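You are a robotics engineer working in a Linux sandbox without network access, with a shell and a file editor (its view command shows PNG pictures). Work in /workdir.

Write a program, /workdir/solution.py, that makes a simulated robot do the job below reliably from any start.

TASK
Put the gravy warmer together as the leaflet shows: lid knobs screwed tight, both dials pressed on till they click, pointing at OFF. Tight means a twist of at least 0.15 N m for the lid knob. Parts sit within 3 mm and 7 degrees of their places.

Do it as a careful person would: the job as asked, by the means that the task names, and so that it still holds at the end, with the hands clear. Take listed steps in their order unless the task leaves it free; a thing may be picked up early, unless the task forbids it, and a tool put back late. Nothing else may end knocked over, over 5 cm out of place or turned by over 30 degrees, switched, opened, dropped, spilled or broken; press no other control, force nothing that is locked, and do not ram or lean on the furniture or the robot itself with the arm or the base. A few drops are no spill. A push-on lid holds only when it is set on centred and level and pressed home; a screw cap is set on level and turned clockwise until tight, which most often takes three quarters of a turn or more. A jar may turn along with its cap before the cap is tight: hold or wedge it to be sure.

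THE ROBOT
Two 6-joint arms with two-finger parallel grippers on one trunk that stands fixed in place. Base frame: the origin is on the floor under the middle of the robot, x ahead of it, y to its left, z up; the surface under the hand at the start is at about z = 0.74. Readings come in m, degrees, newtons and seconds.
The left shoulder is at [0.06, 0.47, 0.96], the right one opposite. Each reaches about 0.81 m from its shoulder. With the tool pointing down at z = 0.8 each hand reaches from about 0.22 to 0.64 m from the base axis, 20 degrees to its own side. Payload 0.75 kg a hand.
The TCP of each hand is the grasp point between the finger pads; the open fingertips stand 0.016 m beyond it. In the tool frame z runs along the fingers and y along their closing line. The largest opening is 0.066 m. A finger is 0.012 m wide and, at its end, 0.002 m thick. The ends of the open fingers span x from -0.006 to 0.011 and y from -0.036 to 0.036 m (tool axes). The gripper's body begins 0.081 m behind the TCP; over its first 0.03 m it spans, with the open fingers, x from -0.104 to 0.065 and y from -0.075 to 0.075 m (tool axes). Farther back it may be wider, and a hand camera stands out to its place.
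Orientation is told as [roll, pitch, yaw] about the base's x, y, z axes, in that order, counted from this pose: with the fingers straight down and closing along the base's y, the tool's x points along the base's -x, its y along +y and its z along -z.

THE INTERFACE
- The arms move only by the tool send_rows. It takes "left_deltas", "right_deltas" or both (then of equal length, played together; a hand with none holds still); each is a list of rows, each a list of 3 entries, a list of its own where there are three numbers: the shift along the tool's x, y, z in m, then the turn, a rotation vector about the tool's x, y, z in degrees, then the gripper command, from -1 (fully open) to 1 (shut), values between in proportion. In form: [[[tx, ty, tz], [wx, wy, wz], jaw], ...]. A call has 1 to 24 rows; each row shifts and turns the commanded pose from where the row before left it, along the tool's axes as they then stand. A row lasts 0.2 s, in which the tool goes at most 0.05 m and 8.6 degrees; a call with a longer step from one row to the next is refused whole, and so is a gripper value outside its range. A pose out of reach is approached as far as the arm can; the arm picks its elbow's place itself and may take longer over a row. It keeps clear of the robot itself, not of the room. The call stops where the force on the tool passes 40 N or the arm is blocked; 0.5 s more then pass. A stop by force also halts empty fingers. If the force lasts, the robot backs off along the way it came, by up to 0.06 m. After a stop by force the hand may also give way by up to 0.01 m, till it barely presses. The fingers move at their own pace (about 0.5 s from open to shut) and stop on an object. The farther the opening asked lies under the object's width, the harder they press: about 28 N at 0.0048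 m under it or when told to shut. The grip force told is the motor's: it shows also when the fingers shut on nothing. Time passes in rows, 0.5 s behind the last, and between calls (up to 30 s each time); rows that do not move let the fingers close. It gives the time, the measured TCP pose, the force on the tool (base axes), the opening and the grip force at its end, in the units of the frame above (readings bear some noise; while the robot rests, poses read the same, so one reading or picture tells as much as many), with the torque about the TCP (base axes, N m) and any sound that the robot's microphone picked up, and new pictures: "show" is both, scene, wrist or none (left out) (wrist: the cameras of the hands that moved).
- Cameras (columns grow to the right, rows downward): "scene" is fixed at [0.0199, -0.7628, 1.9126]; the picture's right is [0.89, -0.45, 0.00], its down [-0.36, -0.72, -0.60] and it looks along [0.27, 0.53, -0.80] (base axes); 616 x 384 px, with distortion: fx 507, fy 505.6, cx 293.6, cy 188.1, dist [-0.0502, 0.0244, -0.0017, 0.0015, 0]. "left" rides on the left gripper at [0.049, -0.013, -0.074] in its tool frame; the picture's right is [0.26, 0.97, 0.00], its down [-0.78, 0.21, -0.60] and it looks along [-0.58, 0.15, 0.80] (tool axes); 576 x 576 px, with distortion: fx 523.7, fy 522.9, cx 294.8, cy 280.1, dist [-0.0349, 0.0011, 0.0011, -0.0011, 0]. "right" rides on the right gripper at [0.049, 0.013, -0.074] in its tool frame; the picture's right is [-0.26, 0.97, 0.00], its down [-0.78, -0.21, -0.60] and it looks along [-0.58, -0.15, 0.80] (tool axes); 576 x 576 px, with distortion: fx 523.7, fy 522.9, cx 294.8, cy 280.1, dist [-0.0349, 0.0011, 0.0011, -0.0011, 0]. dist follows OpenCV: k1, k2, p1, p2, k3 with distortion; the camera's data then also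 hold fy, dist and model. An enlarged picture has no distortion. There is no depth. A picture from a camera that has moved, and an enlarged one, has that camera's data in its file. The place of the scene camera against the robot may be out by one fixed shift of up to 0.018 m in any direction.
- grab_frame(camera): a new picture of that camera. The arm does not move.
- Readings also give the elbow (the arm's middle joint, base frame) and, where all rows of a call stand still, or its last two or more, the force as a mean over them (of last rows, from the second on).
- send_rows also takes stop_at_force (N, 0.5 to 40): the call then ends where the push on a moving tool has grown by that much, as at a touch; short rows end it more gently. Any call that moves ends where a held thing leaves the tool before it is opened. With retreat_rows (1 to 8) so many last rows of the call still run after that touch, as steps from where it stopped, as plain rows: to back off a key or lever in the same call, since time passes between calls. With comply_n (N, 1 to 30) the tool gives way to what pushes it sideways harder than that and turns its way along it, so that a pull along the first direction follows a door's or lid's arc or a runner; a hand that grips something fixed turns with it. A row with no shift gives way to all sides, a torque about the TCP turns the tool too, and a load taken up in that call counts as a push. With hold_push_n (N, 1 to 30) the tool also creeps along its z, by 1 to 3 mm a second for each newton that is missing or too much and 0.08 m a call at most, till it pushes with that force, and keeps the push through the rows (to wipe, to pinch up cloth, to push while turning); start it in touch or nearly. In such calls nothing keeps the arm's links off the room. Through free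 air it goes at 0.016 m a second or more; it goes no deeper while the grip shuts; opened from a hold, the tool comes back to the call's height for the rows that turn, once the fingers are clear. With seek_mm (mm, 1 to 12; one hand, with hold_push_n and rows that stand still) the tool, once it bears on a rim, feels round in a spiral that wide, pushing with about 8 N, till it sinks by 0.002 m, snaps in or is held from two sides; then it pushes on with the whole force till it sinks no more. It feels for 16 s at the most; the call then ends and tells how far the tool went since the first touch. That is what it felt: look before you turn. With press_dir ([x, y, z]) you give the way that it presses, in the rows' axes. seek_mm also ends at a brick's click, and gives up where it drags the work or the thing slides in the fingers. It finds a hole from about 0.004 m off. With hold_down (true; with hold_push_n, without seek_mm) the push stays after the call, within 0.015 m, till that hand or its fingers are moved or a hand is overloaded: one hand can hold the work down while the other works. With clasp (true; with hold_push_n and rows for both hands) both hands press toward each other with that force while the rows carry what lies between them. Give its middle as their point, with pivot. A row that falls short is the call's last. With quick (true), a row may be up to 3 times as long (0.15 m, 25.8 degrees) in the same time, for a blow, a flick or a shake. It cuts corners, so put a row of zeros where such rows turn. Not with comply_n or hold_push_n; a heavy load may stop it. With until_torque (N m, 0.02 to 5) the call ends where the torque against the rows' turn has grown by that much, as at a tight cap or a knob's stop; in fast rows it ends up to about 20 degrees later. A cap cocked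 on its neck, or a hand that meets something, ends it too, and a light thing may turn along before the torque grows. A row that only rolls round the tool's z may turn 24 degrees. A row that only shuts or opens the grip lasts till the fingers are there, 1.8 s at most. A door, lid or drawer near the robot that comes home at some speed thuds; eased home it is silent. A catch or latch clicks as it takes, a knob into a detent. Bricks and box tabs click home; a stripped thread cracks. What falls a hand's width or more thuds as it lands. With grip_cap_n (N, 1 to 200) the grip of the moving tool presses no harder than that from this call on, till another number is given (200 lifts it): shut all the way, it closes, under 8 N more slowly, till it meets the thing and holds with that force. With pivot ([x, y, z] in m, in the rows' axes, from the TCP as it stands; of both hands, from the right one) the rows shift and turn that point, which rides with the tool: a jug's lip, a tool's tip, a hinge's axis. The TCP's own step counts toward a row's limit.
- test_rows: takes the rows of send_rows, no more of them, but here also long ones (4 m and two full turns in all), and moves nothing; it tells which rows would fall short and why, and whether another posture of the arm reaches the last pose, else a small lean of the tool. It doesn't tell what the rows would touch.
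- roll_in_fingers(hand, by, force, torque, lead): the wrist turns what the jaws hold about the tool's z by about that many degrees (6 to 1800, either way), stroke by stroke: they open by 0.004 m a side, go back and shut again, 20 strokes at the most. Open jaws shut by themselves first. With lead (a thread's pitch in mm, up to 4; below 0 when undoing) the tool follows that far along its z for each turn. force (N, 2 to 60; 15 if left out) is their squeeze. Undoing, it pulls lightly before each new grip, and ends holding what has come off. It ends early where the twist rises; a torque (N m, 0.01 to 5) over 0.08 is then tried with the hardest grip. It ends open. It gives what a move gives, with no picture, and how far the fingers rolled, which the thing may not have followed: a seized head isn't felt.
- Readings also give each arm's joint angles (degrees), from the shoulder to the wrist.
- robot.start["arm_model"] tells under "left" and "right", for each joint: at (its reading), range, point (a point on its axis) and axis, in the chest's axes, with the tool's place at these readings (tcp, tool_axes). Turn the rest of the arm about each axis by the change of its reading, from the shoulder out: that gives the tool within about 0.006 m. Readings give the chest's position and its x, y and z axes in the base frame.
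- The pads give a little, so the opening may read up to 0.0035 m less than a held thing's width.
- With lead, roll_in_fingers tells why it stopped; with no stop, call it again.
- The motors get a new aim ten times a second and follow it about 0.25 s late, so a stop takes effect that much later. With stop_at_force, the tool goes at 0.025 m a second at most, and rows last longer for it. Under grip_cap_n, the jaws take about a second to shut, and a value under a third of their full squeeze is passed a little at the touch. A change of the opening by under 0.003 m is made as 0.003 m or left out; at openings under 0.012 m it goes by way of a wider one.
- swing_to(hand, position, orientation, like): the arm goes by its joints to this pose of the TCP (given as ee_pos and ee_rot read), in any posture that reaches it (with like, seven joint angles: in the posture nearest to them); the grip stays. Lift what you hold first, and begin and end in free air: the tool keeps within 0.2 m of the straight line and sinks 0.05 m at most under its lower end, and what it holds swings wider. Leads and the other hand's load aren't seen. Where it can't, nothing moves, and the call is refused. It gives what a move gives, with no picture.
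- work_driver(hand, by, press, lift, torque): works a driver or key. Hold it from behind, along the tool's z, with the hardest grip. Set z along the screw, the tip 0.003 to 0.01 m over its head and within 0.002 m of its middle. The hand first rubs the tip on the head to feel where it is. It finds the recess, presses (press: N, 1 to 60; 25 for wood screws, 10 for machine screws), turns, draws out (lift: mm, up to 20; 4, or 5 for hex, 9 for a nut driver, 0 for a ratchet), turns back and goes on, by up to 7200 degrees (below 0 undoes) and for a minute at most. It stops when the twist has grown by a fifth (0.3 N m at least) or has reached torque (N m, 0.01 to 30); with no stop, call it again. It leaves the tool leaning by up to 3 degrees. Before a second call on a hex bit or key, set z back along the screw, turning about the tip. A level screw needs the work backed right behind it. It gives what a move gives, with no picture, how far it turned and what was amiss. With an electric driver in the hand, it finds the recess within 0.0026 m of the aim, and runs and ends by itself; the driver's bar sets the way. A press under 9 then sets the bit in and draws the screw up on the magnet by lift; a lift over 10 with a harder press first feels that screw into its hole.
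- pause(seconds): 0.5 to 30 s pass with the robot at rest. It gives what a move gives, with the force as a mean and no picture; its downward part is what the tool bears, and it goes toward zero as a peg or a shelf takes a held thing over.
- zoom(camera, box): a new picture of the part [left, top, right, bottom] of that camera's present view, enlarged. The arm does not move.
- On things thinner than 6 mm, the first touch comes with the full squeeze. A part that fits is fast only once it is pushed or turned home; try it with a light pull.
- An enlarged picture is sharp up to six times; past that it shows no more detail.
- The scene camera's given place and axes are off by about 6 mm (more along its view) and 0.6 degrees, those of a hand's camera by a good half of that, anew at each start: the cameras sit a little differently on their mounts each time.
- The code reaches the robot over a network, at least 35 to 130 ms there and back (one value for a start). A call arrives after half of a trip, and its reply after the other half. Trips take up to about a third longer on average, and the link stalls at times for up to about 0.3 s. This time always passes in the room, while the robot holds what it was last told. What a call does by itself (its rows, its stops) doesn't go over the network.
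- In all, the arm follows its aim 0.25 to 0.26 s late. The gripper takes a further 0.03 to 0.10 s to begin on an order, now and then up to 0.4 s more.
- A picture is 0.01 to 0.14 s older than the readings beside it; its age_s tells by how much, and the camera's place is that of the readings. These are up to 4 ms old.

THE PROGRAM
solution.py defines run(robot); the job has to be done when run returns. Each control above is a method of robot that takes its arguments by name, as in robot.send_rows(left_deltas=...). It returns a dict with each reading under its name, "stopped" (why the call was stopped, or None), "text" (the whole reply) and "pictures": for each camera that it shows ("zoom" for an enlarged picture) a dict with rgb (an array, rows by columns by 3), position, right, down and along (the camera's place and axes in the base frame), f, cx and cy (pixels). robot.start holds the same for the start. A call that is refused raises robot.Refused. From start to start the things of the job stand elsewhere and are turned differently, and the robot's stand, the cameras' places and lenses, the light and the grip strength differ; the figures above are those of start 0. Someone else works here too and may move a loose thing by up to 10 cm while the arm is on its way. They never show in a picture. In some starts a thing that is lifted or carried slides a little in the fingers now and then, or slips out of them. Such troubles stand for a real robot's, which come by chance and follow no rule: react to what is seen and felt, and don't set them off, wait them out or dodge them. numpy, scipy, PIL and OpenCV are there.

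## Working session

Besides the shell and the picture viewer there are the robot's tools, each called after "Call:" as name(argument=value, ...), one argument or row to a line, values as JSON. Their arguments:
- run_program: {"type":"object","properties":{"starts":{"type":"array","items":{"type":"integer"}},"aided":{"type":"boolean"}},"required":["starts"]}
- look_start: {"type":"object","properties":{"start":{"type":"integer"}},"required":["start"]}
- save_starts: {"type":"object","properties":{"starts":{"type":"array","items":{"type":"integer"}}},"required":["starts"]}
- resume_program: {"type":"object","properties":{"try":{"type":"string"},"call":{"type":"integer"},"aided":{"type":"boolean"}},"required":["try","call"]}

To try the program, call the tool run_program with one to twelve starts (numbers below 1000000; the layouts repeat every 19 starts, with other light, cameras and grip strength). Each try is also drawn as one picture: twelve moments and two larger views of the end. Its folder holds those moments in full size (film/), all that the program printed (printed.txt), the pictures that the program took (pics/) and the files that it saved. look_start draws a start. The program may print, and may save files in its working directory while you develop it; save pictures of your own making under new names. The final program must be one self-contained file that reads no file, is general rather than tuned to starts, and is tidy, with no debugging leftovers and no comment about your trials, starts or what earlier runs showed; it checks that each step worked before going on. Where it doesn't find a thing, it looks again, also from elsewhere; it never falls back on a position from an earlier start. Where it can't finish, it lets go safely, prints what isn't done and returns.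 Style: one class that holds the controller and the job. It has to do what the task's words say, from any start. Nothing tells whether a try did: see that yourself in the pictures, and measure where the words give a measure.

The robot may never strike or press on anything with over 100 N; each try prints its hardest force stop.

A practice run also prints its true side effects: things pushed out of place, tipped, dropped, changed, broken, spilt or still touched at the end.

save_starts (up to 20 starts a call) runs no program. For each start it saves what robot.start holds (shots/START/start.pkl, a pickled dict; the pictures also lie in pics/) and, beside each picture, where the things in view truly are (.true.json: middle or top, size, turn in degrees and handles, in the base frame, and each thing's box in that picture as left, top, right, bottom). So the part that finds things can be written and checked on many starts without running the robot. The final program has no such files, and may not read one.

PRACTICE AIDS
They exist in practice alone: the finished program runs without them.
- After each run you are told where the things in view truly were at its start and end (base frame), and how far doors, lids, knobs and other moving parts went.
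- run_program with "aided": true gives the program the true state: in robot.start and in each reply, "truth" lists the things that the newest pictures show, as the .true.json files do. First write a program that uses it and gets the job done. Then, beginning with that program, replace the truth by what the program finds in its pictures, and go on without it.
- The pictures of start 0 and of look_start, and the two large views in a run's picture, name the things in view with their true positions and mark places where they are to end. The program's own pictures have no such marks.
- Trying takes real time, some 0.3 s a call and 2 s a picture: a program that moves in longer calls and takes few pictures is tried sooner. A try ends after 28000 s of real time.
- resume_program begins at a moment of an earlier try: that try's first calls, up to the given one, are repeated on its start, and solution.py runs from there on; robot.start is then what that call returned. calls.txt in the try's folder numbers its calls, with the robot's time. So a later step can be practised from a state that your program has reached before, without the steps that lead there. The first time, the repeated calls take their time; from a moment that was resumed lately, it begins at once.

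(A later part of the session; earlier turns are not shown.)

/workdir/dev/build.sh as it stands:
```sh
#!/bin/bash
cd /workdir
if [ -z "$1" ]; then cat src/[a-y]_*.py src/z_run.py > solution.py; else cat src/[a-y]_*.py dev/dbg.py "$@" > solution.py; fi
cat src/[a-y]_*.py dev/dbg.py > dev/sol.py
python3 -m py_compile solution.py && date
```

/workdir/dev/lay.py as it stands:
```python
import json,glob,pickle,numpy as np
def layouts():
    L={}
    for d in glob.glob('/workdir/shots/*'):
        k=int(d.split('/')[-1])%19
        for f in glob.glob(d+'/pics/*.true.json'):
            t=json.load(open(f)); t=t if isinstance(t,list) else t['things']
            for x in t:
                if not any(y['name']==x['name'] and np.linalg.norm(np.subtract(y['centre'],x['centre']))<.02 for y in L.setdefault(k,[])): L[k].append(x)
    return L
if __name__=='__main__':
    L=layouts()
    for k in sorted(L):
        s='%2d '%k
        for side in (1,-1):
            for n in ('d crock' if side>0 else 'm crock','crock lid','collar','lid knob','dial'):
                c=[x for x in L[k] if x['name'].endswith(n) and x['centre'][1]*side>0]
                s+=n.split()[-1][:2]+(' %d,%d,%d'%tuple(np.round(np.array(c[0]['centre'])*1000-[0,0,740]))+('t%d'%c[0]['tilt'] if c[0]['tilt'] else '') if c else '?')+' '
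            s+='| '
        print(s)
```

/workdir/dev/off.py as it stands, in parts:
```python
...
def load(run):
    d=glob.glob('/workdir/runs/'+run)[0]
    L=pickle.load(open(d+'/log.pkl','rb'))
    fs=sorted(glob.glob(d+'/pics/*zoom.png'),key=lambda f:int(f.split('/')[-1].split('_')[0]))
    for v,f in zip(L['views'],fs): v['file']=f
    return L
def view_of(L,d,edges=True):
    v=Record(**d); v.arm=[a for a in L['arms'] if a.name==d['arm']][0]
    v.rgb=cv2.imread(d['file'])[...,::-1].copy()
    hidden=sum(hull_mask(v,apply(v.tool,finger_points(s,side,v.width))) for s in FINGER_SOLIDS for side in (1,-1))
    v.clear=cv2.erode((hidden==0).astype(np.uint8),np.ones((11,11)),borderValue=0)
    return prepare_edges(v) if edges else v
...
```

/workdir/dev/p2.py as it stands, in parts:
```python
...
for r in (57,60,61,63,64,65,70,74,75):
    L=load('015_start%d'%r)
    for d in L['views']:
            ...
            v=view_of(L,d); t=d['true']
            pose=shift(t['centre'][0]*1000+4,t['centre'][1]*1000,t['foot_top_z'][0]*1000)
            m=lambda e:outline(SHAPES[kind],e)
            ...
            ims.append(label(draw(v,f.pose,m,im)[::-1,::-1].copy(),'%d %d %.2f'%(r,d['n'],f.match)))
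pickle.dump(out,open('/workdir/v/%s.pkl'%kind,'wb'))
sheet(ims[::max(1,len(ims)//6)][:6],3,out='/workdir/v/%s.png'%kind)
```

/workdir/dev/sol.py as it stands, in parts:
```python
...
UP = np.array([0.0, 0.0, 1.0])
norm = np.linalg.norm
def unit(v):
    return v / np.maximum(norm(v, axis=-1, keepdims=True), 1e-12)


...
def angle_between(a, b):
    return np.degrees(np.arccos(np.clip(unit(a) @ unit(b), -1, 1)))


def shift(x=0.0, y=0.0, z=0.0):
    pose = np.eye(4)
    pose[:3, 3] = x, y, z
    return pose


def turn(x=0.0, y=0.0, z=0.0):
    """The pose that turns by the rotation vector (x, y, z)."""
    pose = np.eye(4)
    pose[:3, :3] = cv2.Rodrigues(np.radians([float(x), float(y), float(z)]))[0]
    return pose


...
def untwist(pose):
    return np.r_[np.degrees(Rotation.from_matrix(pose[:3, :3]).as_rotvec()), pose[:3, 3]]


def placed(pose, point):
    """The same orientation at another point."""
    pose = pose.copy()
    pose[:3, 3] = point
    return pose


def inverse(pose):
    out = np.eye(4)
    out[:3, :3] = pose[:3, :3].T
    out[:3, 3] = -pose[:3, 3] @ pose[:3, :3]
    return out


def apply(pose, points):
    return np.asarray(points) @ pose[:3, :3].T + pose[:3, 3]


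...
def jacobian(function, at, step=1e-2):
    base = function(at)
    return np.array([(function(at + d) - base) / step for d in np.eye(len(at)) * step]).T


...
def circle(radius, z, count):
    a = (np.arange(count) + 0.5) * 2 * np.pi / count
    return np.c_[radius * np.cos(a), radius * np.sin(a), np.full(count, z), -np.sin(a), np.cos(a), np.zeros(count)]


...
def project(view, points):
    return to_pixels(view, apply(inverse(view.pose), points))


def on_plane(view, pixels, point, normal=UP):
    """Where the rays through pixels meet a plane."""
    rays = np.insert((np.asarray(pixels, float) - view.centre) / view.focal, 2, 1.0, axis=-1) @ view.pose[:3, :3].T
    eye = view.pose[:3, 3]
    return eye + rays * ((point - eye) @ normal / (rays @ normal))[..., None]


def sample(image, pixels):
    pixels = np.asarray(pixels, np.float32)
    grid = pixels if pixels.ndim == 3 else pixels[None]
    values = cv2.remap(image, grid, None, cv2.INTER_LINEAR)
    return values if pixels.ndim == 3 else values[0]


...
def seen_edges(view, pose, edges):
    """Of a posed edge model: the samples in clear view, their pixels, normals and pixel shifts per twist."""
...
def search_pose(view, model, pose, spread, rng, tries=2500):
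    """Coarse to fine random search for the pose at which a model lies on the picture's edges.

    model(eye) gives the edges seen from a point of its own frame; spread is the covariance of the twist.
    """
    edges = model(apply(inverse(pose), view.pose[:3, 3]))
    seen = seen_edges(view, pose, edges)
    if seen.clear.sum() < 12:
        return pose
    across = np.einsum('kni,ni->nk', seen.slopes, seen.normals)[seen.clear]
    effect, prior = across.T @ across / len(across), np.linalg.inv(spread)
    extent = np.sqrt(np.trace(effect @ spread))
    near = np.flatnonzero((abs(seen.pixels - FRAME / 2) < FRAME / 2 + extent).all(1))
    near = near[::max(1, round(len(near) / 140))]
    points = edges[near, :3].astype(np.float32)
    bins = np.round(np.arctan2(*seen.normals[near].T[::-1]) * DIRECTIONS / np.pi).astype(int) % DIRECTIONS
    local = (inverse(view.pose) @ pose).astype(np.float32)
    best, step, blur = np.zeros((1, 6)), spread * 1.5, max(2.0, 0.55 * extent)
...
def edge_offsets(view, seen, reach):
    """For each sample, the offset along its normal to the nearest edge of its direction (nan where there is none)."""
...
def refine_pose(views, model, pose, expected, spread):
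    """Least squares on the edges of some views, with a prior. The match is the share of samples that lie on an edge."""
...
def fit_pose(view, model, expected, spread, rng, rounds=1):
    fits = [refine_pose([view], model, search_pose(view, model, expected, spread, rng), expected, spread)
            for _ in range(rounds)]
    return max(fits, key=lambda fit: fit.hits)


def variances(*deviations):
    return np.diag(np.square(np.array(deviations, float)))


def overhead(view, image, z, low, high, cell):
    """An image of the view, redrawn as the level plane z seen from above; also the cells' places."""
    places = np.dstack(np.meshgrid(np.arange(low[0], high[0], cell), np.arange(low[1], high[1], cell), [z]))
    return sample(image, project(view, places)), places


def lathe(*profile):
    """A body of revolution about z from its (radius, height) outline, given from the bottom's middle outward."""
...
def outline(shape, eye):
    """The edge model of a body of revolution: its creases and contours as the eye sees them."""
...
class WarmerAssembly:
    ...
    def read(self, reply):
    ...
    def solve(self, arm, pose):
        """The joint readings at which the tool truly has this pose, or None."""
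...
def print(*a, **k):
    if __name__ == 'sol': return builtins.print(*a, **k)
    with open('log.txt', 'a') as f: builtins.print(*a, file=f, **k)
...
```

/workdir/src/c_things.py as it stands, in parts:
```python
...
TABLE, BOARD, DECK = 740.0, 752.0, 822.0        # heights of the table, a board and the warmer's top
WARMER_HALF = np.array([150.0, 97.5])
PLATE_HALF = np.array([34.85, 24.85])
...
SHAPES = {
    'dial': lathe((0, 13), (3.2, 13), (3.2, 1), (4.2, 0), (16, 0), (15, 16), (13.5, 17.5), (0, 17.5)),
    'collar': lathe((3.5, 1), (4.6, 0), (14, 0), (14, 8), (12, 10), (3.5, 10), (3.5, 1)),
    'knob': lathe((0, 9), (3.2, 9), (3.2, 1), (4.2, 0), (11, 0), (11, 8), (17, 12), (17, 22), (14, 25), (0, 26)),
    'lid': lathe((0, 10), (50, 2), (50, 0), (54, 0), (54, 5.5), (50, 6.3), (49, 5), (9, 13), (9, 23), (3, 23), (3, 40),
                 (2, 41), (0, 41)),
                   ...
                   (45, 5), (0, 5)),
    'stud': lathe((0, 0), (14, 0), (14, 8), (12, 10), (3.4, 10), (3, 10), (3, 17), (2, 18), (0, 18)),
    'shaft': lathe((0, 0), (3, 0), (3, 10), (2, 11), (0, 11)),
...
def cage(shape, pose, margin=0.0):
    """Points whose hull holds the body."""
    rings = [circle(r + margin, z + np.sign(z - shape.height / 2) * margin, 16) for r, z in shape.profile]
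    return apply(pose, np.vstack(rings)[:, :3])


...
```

View /workdir/v/lid.png

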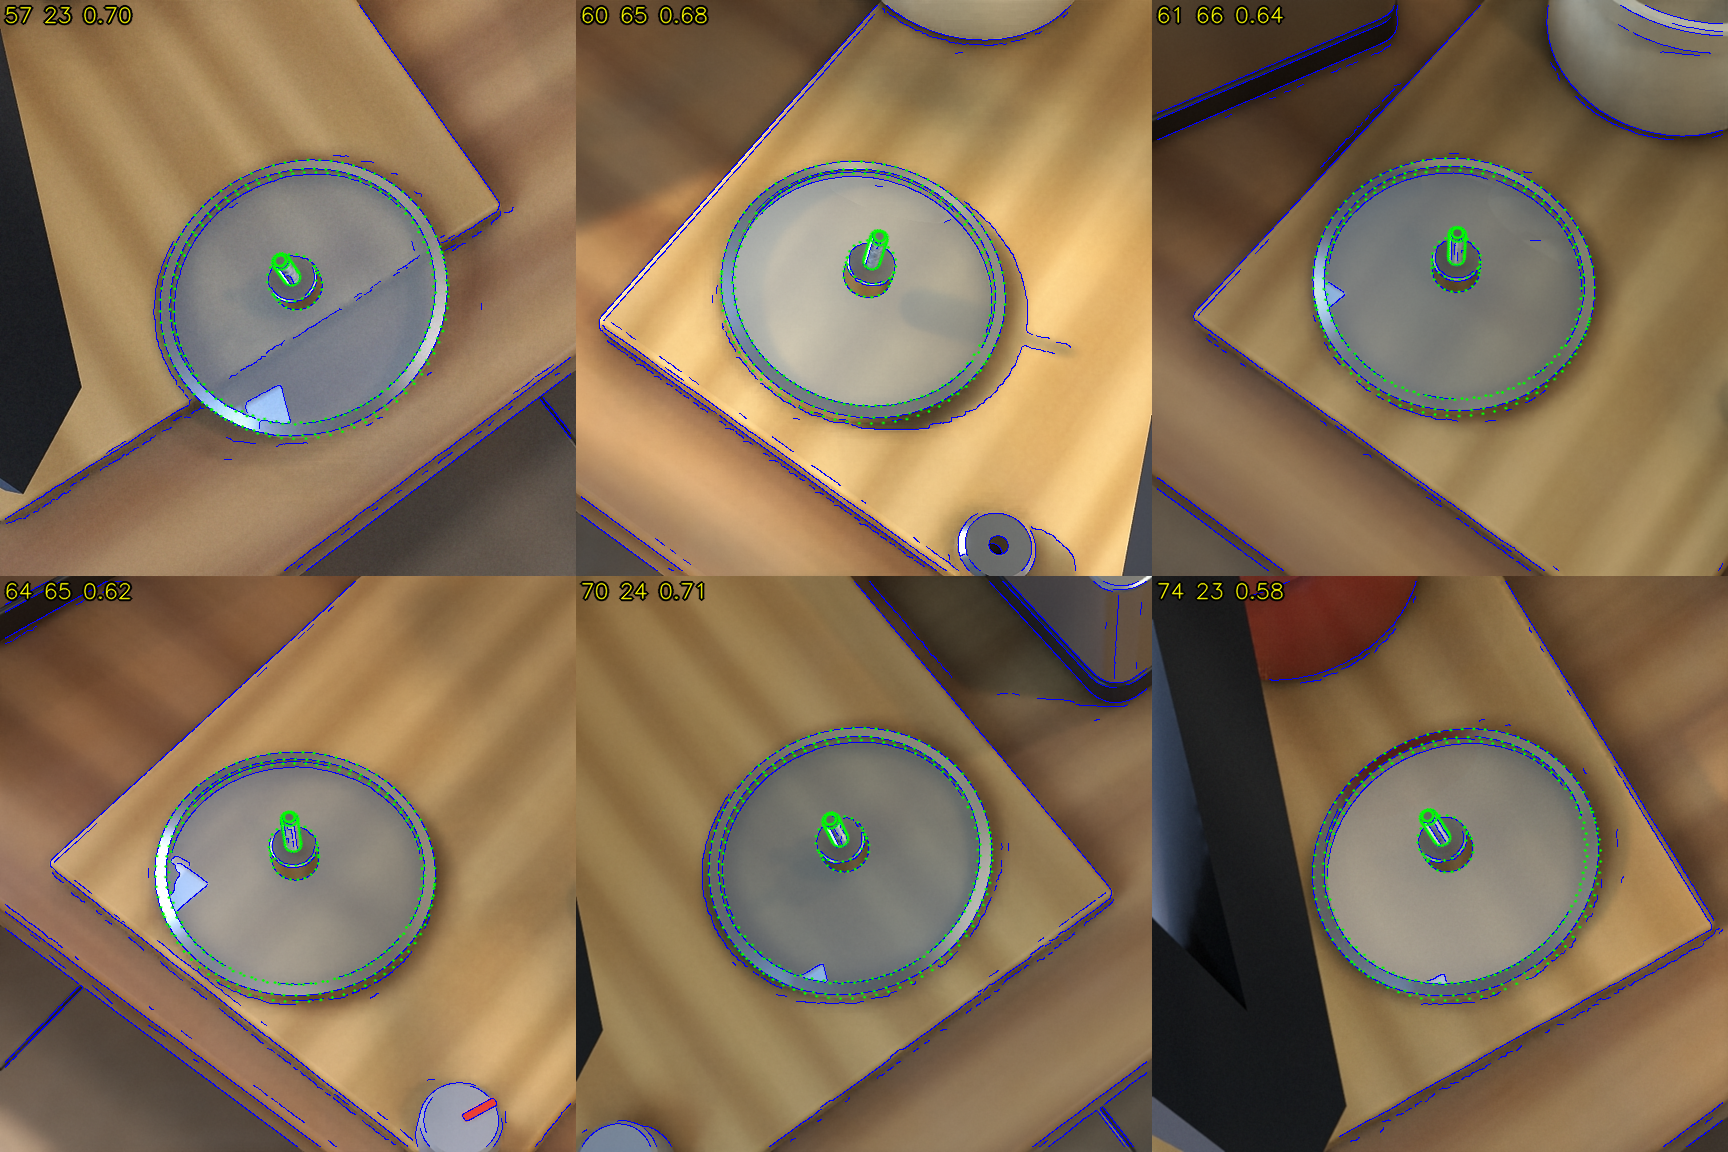

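View /workdir/v/crock.png

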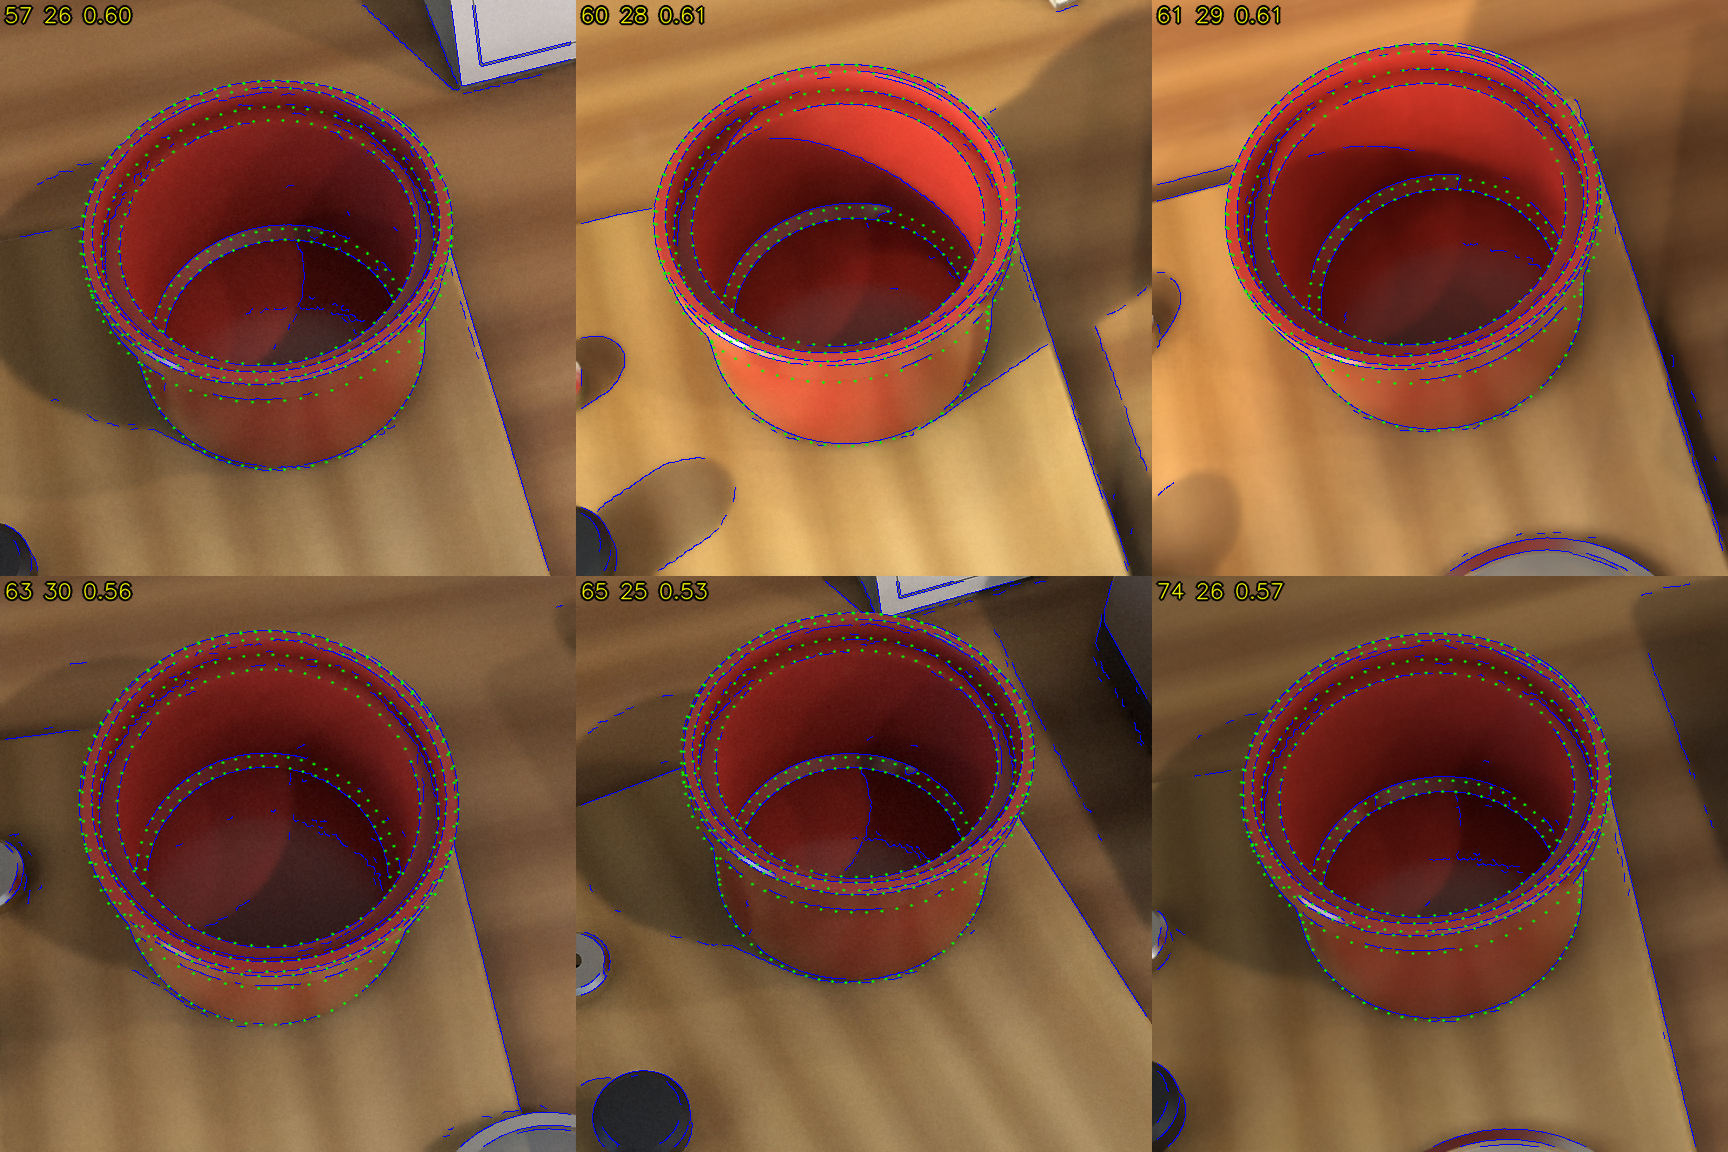

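```bash
cd /workdir/dev && cat > p3.py <<'E'
from off import *
rng=np.random.default_rng(0)
P={'lid':(lambda a,b,c,d,e,f,g,h,i,k,l,m,n:((0,10),(50,2),(50,0),(n,0),(54,a),(b,k),(l,m),(c,d),(c,e-1),(c-1,e),(f,e),(f,g),(h,i),(0,i)),[5,50,9,13.5,23.5,3,40,2,41,7,49.5,5,54]),
'crock':(lambda a,b,c,d,e,f,g,h,i,k,l,m,n,o,p,r:((0,0),(l,0),(a,b),(60.5,b),(m,k),(n,c),(d,c),(i,r),(i,e),(f,e),(h,g),(o,p),(0,p)),[52.5,65,77,56.5,69,49.5,8,48,55.5,76,51.5,60.5,59.5,45,5,76])}
ims=[]
for name in sys.argv[1:]:
    fn,p=P[name]; p=np.array(p,float); p0=p.copy(); V=[]
    sh=lathe(*fn(*p))
    for r,n,pose in pickle.load(open('/workdir/v/%s.pkl'%name,'rb')):
        L=load('015_start%d'%r); d=[d for d in L['views'] if d['n']==n][0]
        g=shift(*pose[:2,3],d['true']['foot_top_z'][0]*1000)
        V.append([view_of(L,d),pose,g,variances(.2,.2,.01,5,5,1)])
    for it in range(14):
        H=np.eye(len(p))*4;b=4*(p0-p); st_=np.zeros((len(sh.profile),2))
        for w in V:
            v,pose,g,S=w; f=refine_pose([v],lambda e:outline(sh,e),pose,g,S); w[1]=pose=f.pose; v.match=f.match
            E=outline(sh,apply(inverse(pose),v.pose[:3,3])); seen=seen_edges(v,pose,E); reach=3 if it<6 else 2
            off,st=edge_offsets(v,seen,reach); ok=~np.isnan(off)
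            A=np.einsum('kni,ni->nk',seen.slopes,seen.normals)
            rz=np.c_[norm(E[:,:2],axis=1),E[:,2]]; a=sh.profile[:-1]; dd=np.diff(sh.profile,axis=0)
            t=np.clip(((rz[:,None]-a)*dd).sum(2)/(dd*dd).sum(1),0,1); k=norm(a+t[...,None]*dd-rz[:,None],axis=2).argmin(1); t=t[np.arange(len(k)),k][:,None]
            for i,c in enumerate(sh.profile):
                s=norm(rz-c,axis=1)<.01; st_[i]+=(abs(off[s])<1).sum(),s.sum()
            cols=[]
            for i in range(len(p)):
                dp=np.array(fn(*(p+np.eye(len(p))[i])))-sh.profile; m=dp[k]*(1-t)+dp[k+1]*t
                cols.append((A[:,3:]*np.c_[unit(E[:,:2])*m[:,:1],m[:,1]]).sum(1))
            B=np.array(cols).T[ok];A=A[ok];o=off[ok];wt=np.minimum(1,st[ok]/4)/(1+(2.5*o/reach)**2)**2
            M=np.linalg.inv(A.T@(A*wt[:,None])+np.linalg.inv(S));BA=B.T@(A*wt[:,None])
            H+=B.T@(B*wt[:,None])-BA@M@BA.T; b+=B.T@(wt*o)-BA@M@(A.T@(wt*o)+np.linalg.inv(S)@untwist(inverse(pose)@g))
        p+=np.linalg.solve(H,b); sh=lathe(*fn(*p))
    print(name,np.array([w[0].match for w in V]).mean(),np.mean([w[1][2,3]-w[2][2,3] for w in V]))
    print(np.c_[sh.profile,st_[:,0]/(st_[:,1]+.1),st_[:,1]/len(V)])
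E
time python3 p3.py lid crock
```

```text
lid 0.8162245087300363 0.6316202965947427
[[ 0.   10.    0.    0.  ]
 [50.    2.    0.    0.  ]
 [50.    0.    0.    0.  ]
 [52.8   0.    0.44 15.39]
 [54.    6.08  0.99 74.39]
 [49.76  7.3   0.89 68.36]
 [49.76  7.29  0.89 68.36]
 [ 8.95 13.49  0.98 10.25]
 [ 8.95 22.01  0.74 18.  ]
 [ 7.95 23.01  0.54 17.86]
 [ 3.   23.01  0.81 11.54]
 [ 3.   40.52  0.47 15.61]
 [ 1.99 41.7   0.29 12.  ]
 [ 0.   41.7   0.    0.  ]]
crock 0.6022641707031224 -0.44430230511503055
[[ 0.    0.    0.    0.  ]
 [52.68  0.    0.67 24.25]
 [54.01 64.68  0.    0.  ]
 [60.5  64.68  0.42 27.79]
 [61.21 74.62  0.94 35.  ]
 [60.28 75.92  0.46 31.93]
 [56.89 75.92  0.57 21.86]
 [55.52 73.75  0.2  21.5 ]
 [55.52 67.13  0.32 21.75]
 [49.39 67.13  0.7  19.25]
 [48.1   8.46  0.75 21.68]
 [44.14  4.25  0.85 20.07]
 [ 0.    4.25  0.    0.  ]]
real	0m30.602s
user	0m29.966s
sys	0m1.076s
```

```bash
cd /workdir && python3 - <<'E'
import re
s=open('src/c_things.py').read()
a=s.index("    'lid': lathe"); b=s.index("    'stud': lathe")
s=s[:a]+"""    'lid': lathe((0, 10), (50, 2), (50, 0), (52.8, 0), (54, 6.1), (49.8, 7.3), (49.7, 7.1), (9, 13.5), (9, 22), (8, 23),
                 (3, 23), (3, 40.4), (2, 41.4), (0, 41.4)),
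    'crock': lathe((0, 0), (52.7, 0), (54, 64.7), (60.5, 64.7), (61.2, 74.6), (60.3, 76), (56.9, 76), (55.5, 67.1),
                   (49.4, 67.1), (48.1, 8.4), (44.1, 4.3), (0, 4.3)),
"""+s[b:]
s+='''
def wood_tint(rgb):
    """High on wood however it is lit, low on grey, blue and red things."""
    red, green, blue = np.moveaxis(np.log(cv2.GaussianBlur(rgb.astype(np.float32), (0, 0), 1.2) + 6), -1, 0)
    return np.maximum(0, red - blue - 2.5 * np.maximum(0, red - 2 * green + blue))


def odd_spots(view, radius, z):
    """Places at this height where a patch of that radius stands out from the wood round it, clearest first."""
    cell = radius / 5
    flat, places = overhead(view, np.dstack([wood_tint(view.rgb), view.clear]), z, *WORK_AREA, cell)
    tint, clear = cv2.GaussianBlur(flat, (0, 0), 1.3).transpose(2, 0, 1)
    steps = np.round(circle(8, 0, 12)[:, :2]).astype(int)
    ring = np.sort([np.roll(np.where(clear > 0.9, tint, 0), step, (0, 1)) for step in steps], axis=0)
    inner = cv2.dilate(tint, cv2.getStructuringElement(cv2.MORPH_ELLIPSE, (5, 5)))
    score = cv2.GaussianBlur(np.maximum(0, ring[:6] - inner).mean(0) * (clear > 0.99), (0, 0), 1.0)
    peaks = (score > 0.04) & (score == cv2.dilate(score, np.ones((11, 11))))
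    return places[peaks][np.argsort(-score[peaks])], np.sort(score[peaks])[::-1]

'''
s=s.replace("WARMER_HALF =","WORK_AREA = (170, -680), (800, 680)\nWARMER_HALF =")
open('src/c_things.py','w').write(s)
E
dev/build.sh dev/ycal.py dev/y6.py; cd dev; cat > p4.py <<'E'
from off import *
from lay import layouts
LY=layouts()
for r in (57,60,61,63,64,65,66,67,70,74,75):
    L=load('015_start%d'%r); T=[]
    for e in L['log']:
        for t in e.get('truth') or []:
            k=t['name'].split()[-1]
            if k in SHAPES and not any(u['name']==t['name'] and norm(np.subtract(u['centre'],t['centre']))<.02 for u in T): T.append(t)
    best={i:[] for i in range(len(T))}; false=[]; t0=time.time()
    for d in L['views']:
        if d['tag']=='survey':
            v=view_of(L,d,False)
            for rad,z in ((15,757),(58,780)):
                for p,s in zip(*odd_spots(v,rad,z)):
                    e=[(norm(on_plane(v,project(v,np.array(t['centre'])*1000),UP*z)-p),i) for i,t in enumerate(T) if (t['size'][0]>.05)==(rad>20)]
                    e,i=min(e)
                    if e<rad*.6+15: best[i].append(s)
                    else: false.append((round(float(s),2),rad,int(p[0]),int(p[1])))
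    print(r,'%.1fs'%(time.time()-t0),' '.join(T[i]['name'].split()[-1][:2]+':'+','.join('%d'%(100*s) for s in sorted(b)[::-1]) for i,b in best.items()))
    print('    ',len(false),sorted(false)[::-1][:7])
E
python3 p4.py
```

```text
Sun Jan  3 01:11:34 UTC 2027
57 0.5s cr:51,34 li:11,7 cr:15,14 li:28,12 co:42,41 kn:53,52,51 di:38,37 kn:51,43,25 di:48,27,4 co:47,47,47,29
     16 [(0.23, 58, 494, -563), (0.08, 58, 529, -529), (0.08, 15, 569, -626), (0.08, 15, 533, -215), (0.08, 15, 332, -77), (0.08, 15, 287, -53), (0.07, 15, 548, -203)]
60 0.5s cr:65,40 li:9 cr:20,15 li:24,16 co:38,38 kn:62,59,7 di:56,42 kn:56,54,10 di:45,13 co:58,57,56,16
     21 [(0.22, 58, 483, -575), (0.08, 15, 749, -245), (0.08, 15, 683, 160), (0.08, 15, 566, -632), (0.08, 15, 548, -155), (0.07, 15, 752, -242), (0.07, 15, 677, 160)]
61 0.5s cr:59,12 li:13,12 co:59,54,18 cr:24,8 li:30 kn:69,68,6 di:42,37 di:43,42 kn:52,47,19,15 co:44,43,37
     23 [(0.24, 58, 436, -529), (0.1, 15, 512, -584), (0.09, 58, 483, -517), (0.08, 58, 680, -53), (0.08, 15, 512, -587), (0.07, 15, 686, 316), (0.07, 15, 644, -86)]
63 0.5s cr:49,45 li:29 cr:26,19 li:26,8 co:40,33,15 kn:53,53 di:43,41 kn:46,45,43 di:42,31,10 co:48,47
     10 [(0.11, 58, 552, -598), (0.07, 15, 743, 145), (0.07, 15, 737, 148), (0.06, 58, 575, -575), (0.06, 15, 746, -248), (0.06, 15, 593, -263), (0.05, 15, 593, -533)]
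64 0.7s cr:13,7,5 li:18 co:50,49 cr:26,25 li:23 co:43,41 kn:55,54,11 di:53,44,5 kn:48,45 di:46,43
     28 [(0.21, 58, 471, -494), (0.13, 58, 517, -482), (0.1, 15, 551, -542), (0.09, 15, 416, -602), (0.09, 15, 341, 34), (0.08, 15, 422, -602), (0.08, 15, 371, 28)]
65 0.7s cr:45,41 li:19 co:46,46 cr:15,7 li:27,7 co:37,37,5,4 kn:49,46 di:30,17,11 kn:50,46 di:43,40,21
     13 [(0.09, 58, 483, -610), (0.08, 15, 533, -278), (0.07, 15, 560, -266), (0.07, 15, 458, 85), (0.06, 15, 692, -236), (0.06, 15, 689, 169), (0.06, 15, 689, -236)]
66 0.8s cr:19,11,6 li:9 co:42,35 cr:14 li:24 co: kn:54,50 di:60,56 kn: di:
     43 [(0.56, 15, 506, -278), (0.54, 15, 524, -272), (0.53, 15, 353, -218), (0.52, 15, 362, -212), (0.51, 15, 536, -281), (0.36, 15, 347, -308), (0.34, 15, 332, -308)]
67 0.8s cr:53,46 li:41,16 co:52,47,26 cr:20 li:13,5 co:45,28 kn:55,21 di:35,33 kn:48,45,44 di:47,44,12
     20 [(0.13, 15, 587, -170), (0.09, 58, 459, -610), (0.08, 58, 668, -227), (0.08, 15, 629, -257), (0.07, 15, 695, 142), (0.06, 58, 680, -215), (0.06, 58, 506, -134)]
70 0.8s cr:45,38 li:16,13 co:44,43,25 cr:18,16 li:22,5 co:35,32,17 kn:51,48 di:33,29,17 kn:41,8,6 di:35,4
     25 [(0.21, 58, 448, -563), (0.1, 15, 572, -269), (0.09, 15, 515, -638), (0.07, 15, 371, 169), (0.07, 15, 335, -71), (0.06, 58, 425, 143), (0.06, 15, 653, 199)]
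74 0.7s cr:54,41 li:28,6 co:50,47,47,42 cr:15,15 li:12 co:42,41 kn:57,55,26 di:54,51,36 kn:41,40,7 di:43,9
     20 [(0.21, 58, 494, -563), (0.1, 15, 476, 139), (0.07, 15, 569, -629), (0.07, 15, 419, -128), (0.06, 58, 529, -529), (0.06, 15, 737, 208), (0.06, 15, 734, 208)]
75 0.8s cr:59,57 li:24,15 cr:13,12 li:25,12 co:40,40,6 kn:58,50 di:45,43,11 kn:52,50,15 di:52,50,50 co:51,49,6
     22 [(0.14, 15, 533, -266), (0.12, 58, 494, -598), (0.09, 15, 557, -254), (0.09, 15, 257, -611), (0.07, 15, 341, 88), (0.07, 15, 251, -524), (0.06, 58, 390, 74)]
```

```bash
cd /workdir && python3 - <<'E'
s=open('src/c_things.py').read()
s=s.replace("circle(8, 0, 12)","circle(7.3, 0, 12)").replace("ring[:6]","ring[:8]").replace("score > 0.04","score > 0.1")
s=s.rstrip('\n')+'''


def leeway(pose, point, tilt, sideways, height):
    """The covariance of a round part's twist if it may tilt about one of its points, and that point may stray."""
    def strayed(v):
        return untwist(inverse(pose) @ shift(*v[3:]) @ pose @ shift(*point) @ turn(*v[:3]) @ inverse(shift(*point)))

    slopes = jacobian(strayed, np.zeros(6))
    return slopes @ variances(tilt, tilt, 0.01, sideways, sideways, height) @ slopes.T


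def fit_part(view, kind, pose, spread, rng, rounds=1):
    fit = fit_pose(view, lambda eye: outline(SHAPES[kind], eye), pose, spread, rng, rounds)
    fit.kind = kind
    return fit

'''
open('src/c_things.py','w').write(s)
E
dev/build.sh dev/ycal.py dev/y6.py; cd dev; python3 p4.py | cut -c1-200; cat > p5.py <<'E'
from off import *
rng=np.random.default_rng(0)
def hyp(v,kind,P,tilt,az,rounds=1):
    sh=SHAPES[kind]; mid=np.array([0,0,sh.height/2])
    R=turn(z=az)@turn(y=tilt); low=cage(sh,R@shift(*-mid))[:,2].min()
    pose=placed(R,on_plane(v,project(v,P),UP*(746-low)))@shift(*-mid)
    return fit_part(v,kind,pose,leeway(pose,mid,(1.5 if sh.radius<30 else 6) if tilt in(0,180) else 12,3+sh.radius/8,7),rng,rounds)
for r in map(int,sys.argv[1:]):
    L=load('015_start%d'%r)
    for d in L['views']:
        if d['tag'] in('zoom dial','zoom knob','zoom collar'):
            v=view_of(L,d); t=d['true']; C=np.array(t['centre'])*1000
            sp,sc=odd_spots(v,15,757)
            if not len(sp): print(r,d['n'],d['tag'],'no spot'); continue
            P=min(sp,key=lambda p:norm(p-C)); t0=time.time(); row=''
            for kind in('dial','collar','knob'):
                row+=' | '
                for tilt,n in((0,1),(33,6),(90,8),(180,1)):
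                    f=max([hyp(v,kind,P,tilt,a) for a in np.arange(n)*360/n],key=lambda f:f.match)
                    row+='%2d/%-3d '%(f.match*100,angle_between(f.pose[:3,2],UP))
            g=np.log(sample(v.rgb,project(v,P+circle(7,0,40)[:,:3])).mean(1)+5); o=np.log(sample(v.rgb,project(v,P+circle(27,0,40)[:,:3])).mean(1)+5)
            print(r,d['n'],'%-6s t%-3d'%(d['tag'][5:],t['tilt']),row,'L%.2f'%(np.median(g)-np.median(o)),'%.1fs'%(time.time()-t0))
E
(python3 p5.py 70 75 > ../v/o1.txt &  python3 p5.py 74 61 > ../v/o2.txt; wait; cat ../v/o1.txt ../v/o2.txt)
```

```text
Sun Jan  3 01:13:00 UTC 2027
57 0.6s cr:42,37 li:18,17 cr:15,14 li:33,18 co:39,39 kn:44,43,43 di:32,32 kn:43,39,27 di:39,30 co:44,44,43,34
     13 [(0.21, 58, 529, -540), (0.16, 58, 541, -529), (0.15, 58, 691, 155), (0.15, 15, 569, -626), (0.15, 15, 545, -482), (0.14, 58, 680, 155), (0.14, 15, 668, 184)]
60 0.5s cr:54,44 li:21,14 cr:17,15 li:29,21 co:37,37 kn:54,52,15 di:47,42 kn:47,46,17 di:38,19 co:55,54,54,26
     12 [(0.19, 58, 529, -552), (0.15, 15, 749, -242), (0.15, 15, 683, 160), (0.15, 15, 563, -632), (0.14, 15, 752, -239), (0.14, 15, 677, 160), (0.13, 58, 703, 143)]
61 0.6s cr:55,23 li:21,19 co:57,51,27 cr:19,13 li:33 kn:59,59,13 di:38,33 di:38,34 kn:44,40,25,23 co:41,40,40
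     21 [(0.2, 58, 471, -517), (0.17, 15, 512, -584), (0.16, 15, 686, 316), (0.15, 15, 512, -584), (0.14, 58, 703, 282), (0.14, 58, 668, -53), (0.14, 58, 517, 120)]
63 0.7s cr:43,36 li:31,11 cr:22,16 li:29,16 co:37,34,21 kn:44,43 di:35,32 kn:38,36,35 di:33,31,15 co:44,43
     7 [(0.16, 58, 575, -587), (0.14, 58, 587, -575), (0.14, 15, 746, -248), (0.14, 15, 740, 148), (0.14, 15, 734, 151), (0.14, 15, 593, -536), (0.14, 15, 590, -536)]
64 0.7s cr:20,17,14 li:25 co:47,47 cr:21,21 li:27 co:39,38 kn:46,45,17 di:45,37,13 kn:41,37 di:38,38
     23 [(0.19, 15, 551, -542), (0.17, 58, 517, -471), (0.17, 58, 517, -482), (0.17, 58, 436, -517), (0.15, 15, 530, -398), (0.15, 15, 416, -605), (0.14, 15, 689, -74)]
65 0.7s cr:45,35 li:25 co:43,43 cr:16,15 li:29,13 co:35,35,12 kn:41,39 di:29,19,14 kn:42,40 di:36,35,24
     8 [(0.15, 58, 517, -598), (0.14, 15, 692, -239), (0.14, 15, 689, 169), (0.14, 15, 530, -554), (0.13, 15, 686, -236), (0.12, 15, 536, -554), (0.11, 15, 491, -176)]
66 0.7s cr:27,27,10 li:17 co:44,38 cr:14 li:28 co: kn:48,45 di:51,49 kn: di:
     39 [(0.49, 15, 506, -278), (0.47, 15, 524, -272), (0.46, 15, 362, -212), (0.45, 15, 353, -218), (0.44, 15, 536, -281), (0.35, 15, 347, -308), (0.33, 15, 332, -308)]
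67 0.7s cr:46,37 li:41,21 co:48,44,31 cr:18,10 li:23,15 co:43,31 kn:47,26 di:32,29 kn:40,39,38 di:40,36,17
     18 [(0.2, 15, 587, -170), (0.18, 58, 483, -598), (0.16, 58, 668, -227), (0.16, 15, 500, -551), (0.16, 15, 491, -560), (0.15, 15, 632, -254), (0.14, 58, 506, -134)]
70 0.7s cr:41,38 li:25,24 co:41,40,31 cr:17,14 li:25,14 co:33,29,23 kn:43,41 di:28,27,21 kn:37,14,13 di:31
     17 [(0.19, 58, 471, -552), (0.17, 15, 512, -638), (0.13, 15, 653, 199), (0.13, 15, 653, -212), (0.13, 15, 647, 199), (0.13, 15, 641, 199), (0.13, 15, 512, -635)]
74 0.7s cr:44,42 li:30,13 co:47,44,44,43 cr:17,13 li:19,10 co:39,38 kn:47,47,29 di:45,44,35 kn:33,32,12 di:36,14
     14 [(0.18, 58, 529, -552), (0.13, 58, 541, -529), (0.13, 15, 737, 208), (0.13, 15, 734, 208), (0.13, 15, 695, -185), (0.13, 15, 566, -629), (0.13, 15, 476, 139)]
75 0.7s cr:53,49 li:31,22 cr:15,11 li:30,18 co:38,37,13 kn:49,43 di:38,36,17 kn:44,42,20 di:45,42,42 co:48,47,12
     11 [(0.18, 58, 517, -598), (0.17, 15, 530, -548), (0.16, 15, 536, -548), (0.14, 15, 701, -293), (0.13, 15, 533, -266), (0.12, 58, 378, 74), (0.12, 15, 392, -50)]
70 25 dial   t0    | 95/0   95/0   34/116 47/179  | 40/0   43/22  41/104 50/179  | 28/0   45/19  22/102 20/178  L0.29 4.8s
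70 30 collar t0    | 34/3   40/32  38/23  28/179  | 85/0   87/0   60/102 59/179  | 26/2   30/4   22/86  24/177  L-0.01 3.9s
70 31 knob   t0    | 31/3   44/25  30/110 52/179  | 22/3   31/22  45/135 45/179  | 91/0   93/0   25/66  48/179  L-0.77 5.4s
70 32 dial   t0    | 96/0   96/0   32/53  45/174  | 34/0   47/16  25/127 49/179  | 51/1   53/1   18/90  18/178  L0.34 3.7s
70 38 collar t0    | 31/1   47/11  51/89  26/178  | 93/0   94/0   67/90  66/179  | 27/0   38/18  18/96  41/178  L-0.14 4.8s
70 41 collar t0    | 30/2   40/22  51/84  25/177  | 93/0   94/0   52/84  67/179  | 41/0   39/0   23/95  23/177  L0.10 4.5s
70 42 knob   t0    | 32/3   41/16  29/61  52/179  | 18/1   30/19  30/91  40/179  | 93/0   94/0   23/69  46/179  L-0.81 4.4s
70 43 dial   t0    | 95/0   96/0   56/95  41/178  | 34/2   45/14  53/84  52/179  | 49/0   53/1   32/89  19/177  L0.31 4.2s
70 65 collar t0    | 32/4   35/13  33/27  26/178  | 89/0   89/0   35/126 61/179  | 22/0   36/1   17/87  31/178  L0.06 5.0s
70 66 dial   t90   | 17/2   26/41  87/90  20/179  | 15/4   19/40  32/93  14/178  | 17/2   21/11  25/86  11/179  L0.33 3.8s
70 71 collar t0    | 34/3   38/4   18/78  17/177  | 85/0   85/0   24/119 53/178  | 30/1   32/35  16/77  34/179  L0.25 5.8s
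70 72 knob   t90   | 17/3   23/27  49/83  13/177  | 16/1   25/33  60/96  18/176  | 13/0   17/43  66/90  10/177  L-0.63 5.6s
70 78 knob   t90   | 15/2   24/46  36/86  17/179  |  9/1   16/20  44/85  15/179  | 18/0   30/11  72/90   9/179  L-0.70 3.8s
70 81 collar t0    | 27/1   37/24  17/77  37/178  | 81/0   83/3   18/92  70/176  | 28/1   44/14  13/69  39/176  L-0.16 3.8s
70 82 knob   t90   | 10/1   26/60  28/93  17/176  | 10/2   15/16  26/71  13/178  | 16/1   19/41  64/89   9/177  L-0.61 5.1s
70 83 zoom dial no spot
75 26 dial   t30   | 36/2   90/30  29/113 36/174  | 34/4   47/28  28/119 34/178  | 35/3   37/11  31/47  25/176  L0.30 4.7s
75 31 collar t0    | 25/1   35/31  22/35  30/174  | 87/0   87/0   40/114 62/179  | 28/0   30/11  26/43  19/178  L0.14 4.7s
75 32 knob   t0    | 26/0   35/15  32/106 27/177  | 14/0   28/11  30/106 33/178  | 83/0   85/0   31/48  45/179  L-0.81 4.3s
75 33 dial   t30   | 31/0   92/30  20/83  35/178  | 34/4   38/11  23/93  33/176  | 37/1   35/21  20/62  25/178  L0.28 3.6s
75 37 collar t0    | 31/3   49/18  29/20  47/175  | 96/0   96/0   34/37  67/179  | 29/1   37/21  18/46  25/178  L-0.04 5.4s
75 40 collar t0    | 30/5   53/19  28/83  50/175  | 94/0   96/0   32/63  63/179  | 20/0   31/27  26/77  26/178  L0.01 5.1s
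75 41 knob   t0    | 48/0   49/2   24/69  19/176  | 41/0   43/15  26/117 50/179  | 90/0   91/0   19/115 41/179  L-0.75 5.1s
75 44 dial   t30   | 20/3   87/30  48/90  23/176  | 27/1   31/14  32/125 35/177  | 26/1   42/14  26/90  19/178  L0.33 5.5s
75 65 dial   t0    | 90/0   91/0   34/114 29/175  | 26/2   30/21  32/107 41/179  | 29/1   42/26  28/59  16/175  L0.24 4.9s
75 70 knob   t180  | 22/3   35/17  31/103 50/179  | 26/0   21/20  31/104 19/178  | 53/0   44/28  28/52  82/179  L-1.18 4.4s
75 71 dial   t0    | 97/0   97/0   32/62  31/177  | 26/2   44/18  32/126 51/179  | 34/2   39/25  20/104 18/178  L0.23 4.5s
75 75 collar t0    | 18/0   29/11  23/23  17/179  | 88/0   89/0   44/57  60/179  | 34/0   30/22  20/37  25/178  L0.21 4.0s
75 78 collar t0    | 25/0   42/11  21/112 31/176  | 90/0   90/0   29/43  62/179  | 28/1   37/15  14/72  31/178  L0.07 4.3s
75 79 knob   t180  | 22/2   54/15  26/124 66/179  | 20/0   40/24  25/95  22/177  | 62/0   50/13  27/55  88/179  L-0.65 5.2s
75 82 collar t0    | 29/3   31/13  22/62  20/178  | 88/0   88/0   36/63  55/179  | 29/2   27/5   15/92  27/179  L0.41 5.5s
75 83 knob   t180  | 20/1   39/15  35/65  53/179  | 29/2   24/25  28/111 20/176  | 62/0   53/23  27/53  82/179  L-1.16 5.5s
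75 84 dial   t0    | 96/0   97/0   23/108 46/176  | 34/1   43/15  23/83  40/176  | 34/3   40/16  20/65  17/178  L0.26 4.6s
74 28 collar t0    | 31/4   36/30  31/66  22/178  | 80/0   79/0   37/68  54/179  | 29/1   29/1   22/49  17/179  L0.24 5.4s
74 29 knob   t0    | 28/2   35/32  32/64  27/176  | 32/0   27/15  33/110 38/179  | 91/0   91/0   28/56  46/179  L-0.74 4.4s
74 30 dial   t0    | 87/0   88/0   38/123 31/175  | 29/5   35/23  27/120 34/178  | 25/2   43/22  25/69  15/177  L0.37 4.4s
74 34 collar t0    | 40/0   41/22  31/33  25/179  | 88/0   88/0   53/131 58/179  | 35/0   28/21  16/88  15/177  L0.08 4.0s
74 35 knob   t0    | 42/0   45/22  33/36  28/179  | 88/0   88/0   55/28  59/179  | 35/0   35/0   25/39  30/178  L0.07 4.1s
74 38 collar t0    | 38/0   37/15  26/96  25/175  | 86/0   88/0   29/64  60/179  | 21/2   34/0   19/78  27/178  L0.18 4.4s
74 39 knob   t0    | 26/2   36/8   51/91  28/178  | 33/0   40/12  27/119 43/178  | 90/0   91/0   18/106 45/179  L-0.70 4.1s
74 40 dial   t0    | 82/0   82/0   24/94  48/178  | 25/2   36/16  28/91  39/178  | 54/1   57/1   13/106 37/178  L0.30 4.1s
74 43 collar t0    | 38/0   29/6   23/74  23/176  | 80/0   81/0   36/71  52/179  | 26/1   27/1   22/100 16/177  L0.34 5.0s
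74 44 knob   t0    | 28/2   33/28  31/98  33/173  | 14/2   30/28  23/109 33/179  | 87/0   88/0   30/90  46/179  L-0.71 6.1s
74 45 dial   t0    | 89/0   89/0   31/61  28/175  | 28/3   38/22  27/56  38/179  | 23/0   40/19  22/57  17/177  L0.39 6.5s
74 66 dial   t43   | 18/3   89/42  39/75  23/175  | 18/2   39/41  32/105 15/177  | 22/0   39/61  25/73  16/179  L0.47 5.8s
74 71 collar t0    | 34/0   32/0   37/88  20/178  | 79/0   81/0   38/91  54/179  | 28/0   32/0   19/86  17/177  L0.24 4.8s
74 72 knob   t0    | 22/1   40/22  31/109 51/179  | 34/0   35/21  45/135 40/179  | 87/0   89/0   24/62  43/179  L-0.60 5.0s
74 73 dial   t43   | 21/0   92/42  39/119 28/176  | 10/1   29/39  29/104 12/179  | 25/0   33/42  20/84  11/177  L0.14 4.5s
74 77 collar t0    | 35/2   34/2   33/70  25/179  | 83/0   83/0   36/107 58/179  | 33/2   35/2   15/86  18/177  L0.25 4.6s
74 80 collar t0    | 35/1   36/8   39/76  24/178  | 78/0   80/0   42/77  51/178  | 30/3   30/4   21/104 21/177  L0.31 4.8s
74 81 knob   t0    | 35/2   37/3   25/124 51/179  | 47/0   47/3   22/90  56/179  | 95/0   95/0   15/101 40/179  L-0.60 4.1s
74 84 knob   t0    | 24/2   44/16  31/112 50/179  | 29/1   34/19  27/135 43/179  | 89/0   89/0   20/59  45/179  L-0.64 6.1s
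74 85 zoom dial no spot
61 26 dial   t90   | 15/0   40/53  85/89  13/177  | 18/1   26/29  31/73  15/179  | 14/0   25/46  25/89  11/178  L0.22 4.8s
61 31 collar t0    | 34/3   35/34  35/44  22/179  | 82/0   84/0   43/64  50/179  | 21/3   33/19  29/79  22/175  L-0.28 4.8s
61 32 knob   t0    | 33/3   44/20  33/107 26/178  | 20/2   31/18  45/131 43/179  | 93/0   93/0   27/70  47/179  L-0.79 3.6s
61 36 collar t0    | 39/0   39/17  25/91  38/175  | 88/0   88/0   26/111 57/179  | 27/4   36/0   15/102 25/178  L-0.40 5.1s
61 40 collar t0    | 31/1   54/13  27/101 35/178  | 96/0   96/0   33/81  66/179  | 21/3   33/14  24/81  30/178  L-0.48 4.5s
61 41 knob   t0    | 34/2   46/7   27/94  46/179  | 18/0   50/2   48/95  56/178  | 98/0   99/1   19/115 42/178  L-0.73 3.7s
61 44 collar t0    | 40/0   42/31  40/27  25/177  | 94/0   94/0   44/119 68/179  | 33/0   35/0   25/43  19/177  L-0.27 4.1s
61 45 knob   t0    | 28/1   40/19  50/90  51/178  | 19/0   39/35  52/88  44/179  | 92/0   92/0   27/90  47/179  L-0.84 3.7s
61 46 dial   t90   | 25/2   28/4   67/89  15/179  | 13/0   22/8   45/89  14/178  | 24/1   20/14  26/90  13/179  L0.27 3.6s
61 67 collar t0    | 35/2   30/9   24/59  25/175  | 87/0   88/0   38/84  63/179  | 33/0   33/0   17/90  16/179  L0.28 5.5s
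61 68 dial   t0    | 88/0   89/0   45/87  29/175  | 31/3   38/24  47/87  40/179  | 29/2   41/24  24/57  16/177  L0.12 4.3s
61 73 collar t0    | 31/2   41/34  31/106 23/176  | 85/0   85/0   40/115 60/179  | 30/2   31/3   26/48  18/178  L0.41 3.6s
61 74 knob   t0    | 28/0   40/26  32/70  51/179  | 32/0   30/4   32/100 38/179  | 89/0   90/0   31/50  44/179  L-0.65 3.8s
61 75 dial   t0    | 90/0   91/0   47/88  42/175  | 29/2   46/17  49/91  50/179  | 43/1   47/2   20/88  20/178  L0.14 3.4s
61 79 collar t0    | 31/1   49/18  23/74  31/175  | 93/0   94/0   40/35  65/179  | 25/1   32/13  20/71  28/178  L0.13 3.7s
61 80 knob   t0    | 24/2   41/18  27/120 55/178  | 23/2   42/35  50/144 48/179  | 92/0   93/0   24/58  46/179  L-0.49 3.5s
61 83 knob   t0    | 29/1   50/13  27/59  62/179  | 40/0   45/13  27/118 47/178  | 94/0   94/0   32/42  44/179  L-0.63 4.7s
61 86 knob   t0    | 32/2   37/32  36/72  50/179  | 36/0   35/0   30/110 43/179  | 94/0   94/0   27/63  46/179  L-0.64 4.0s
```

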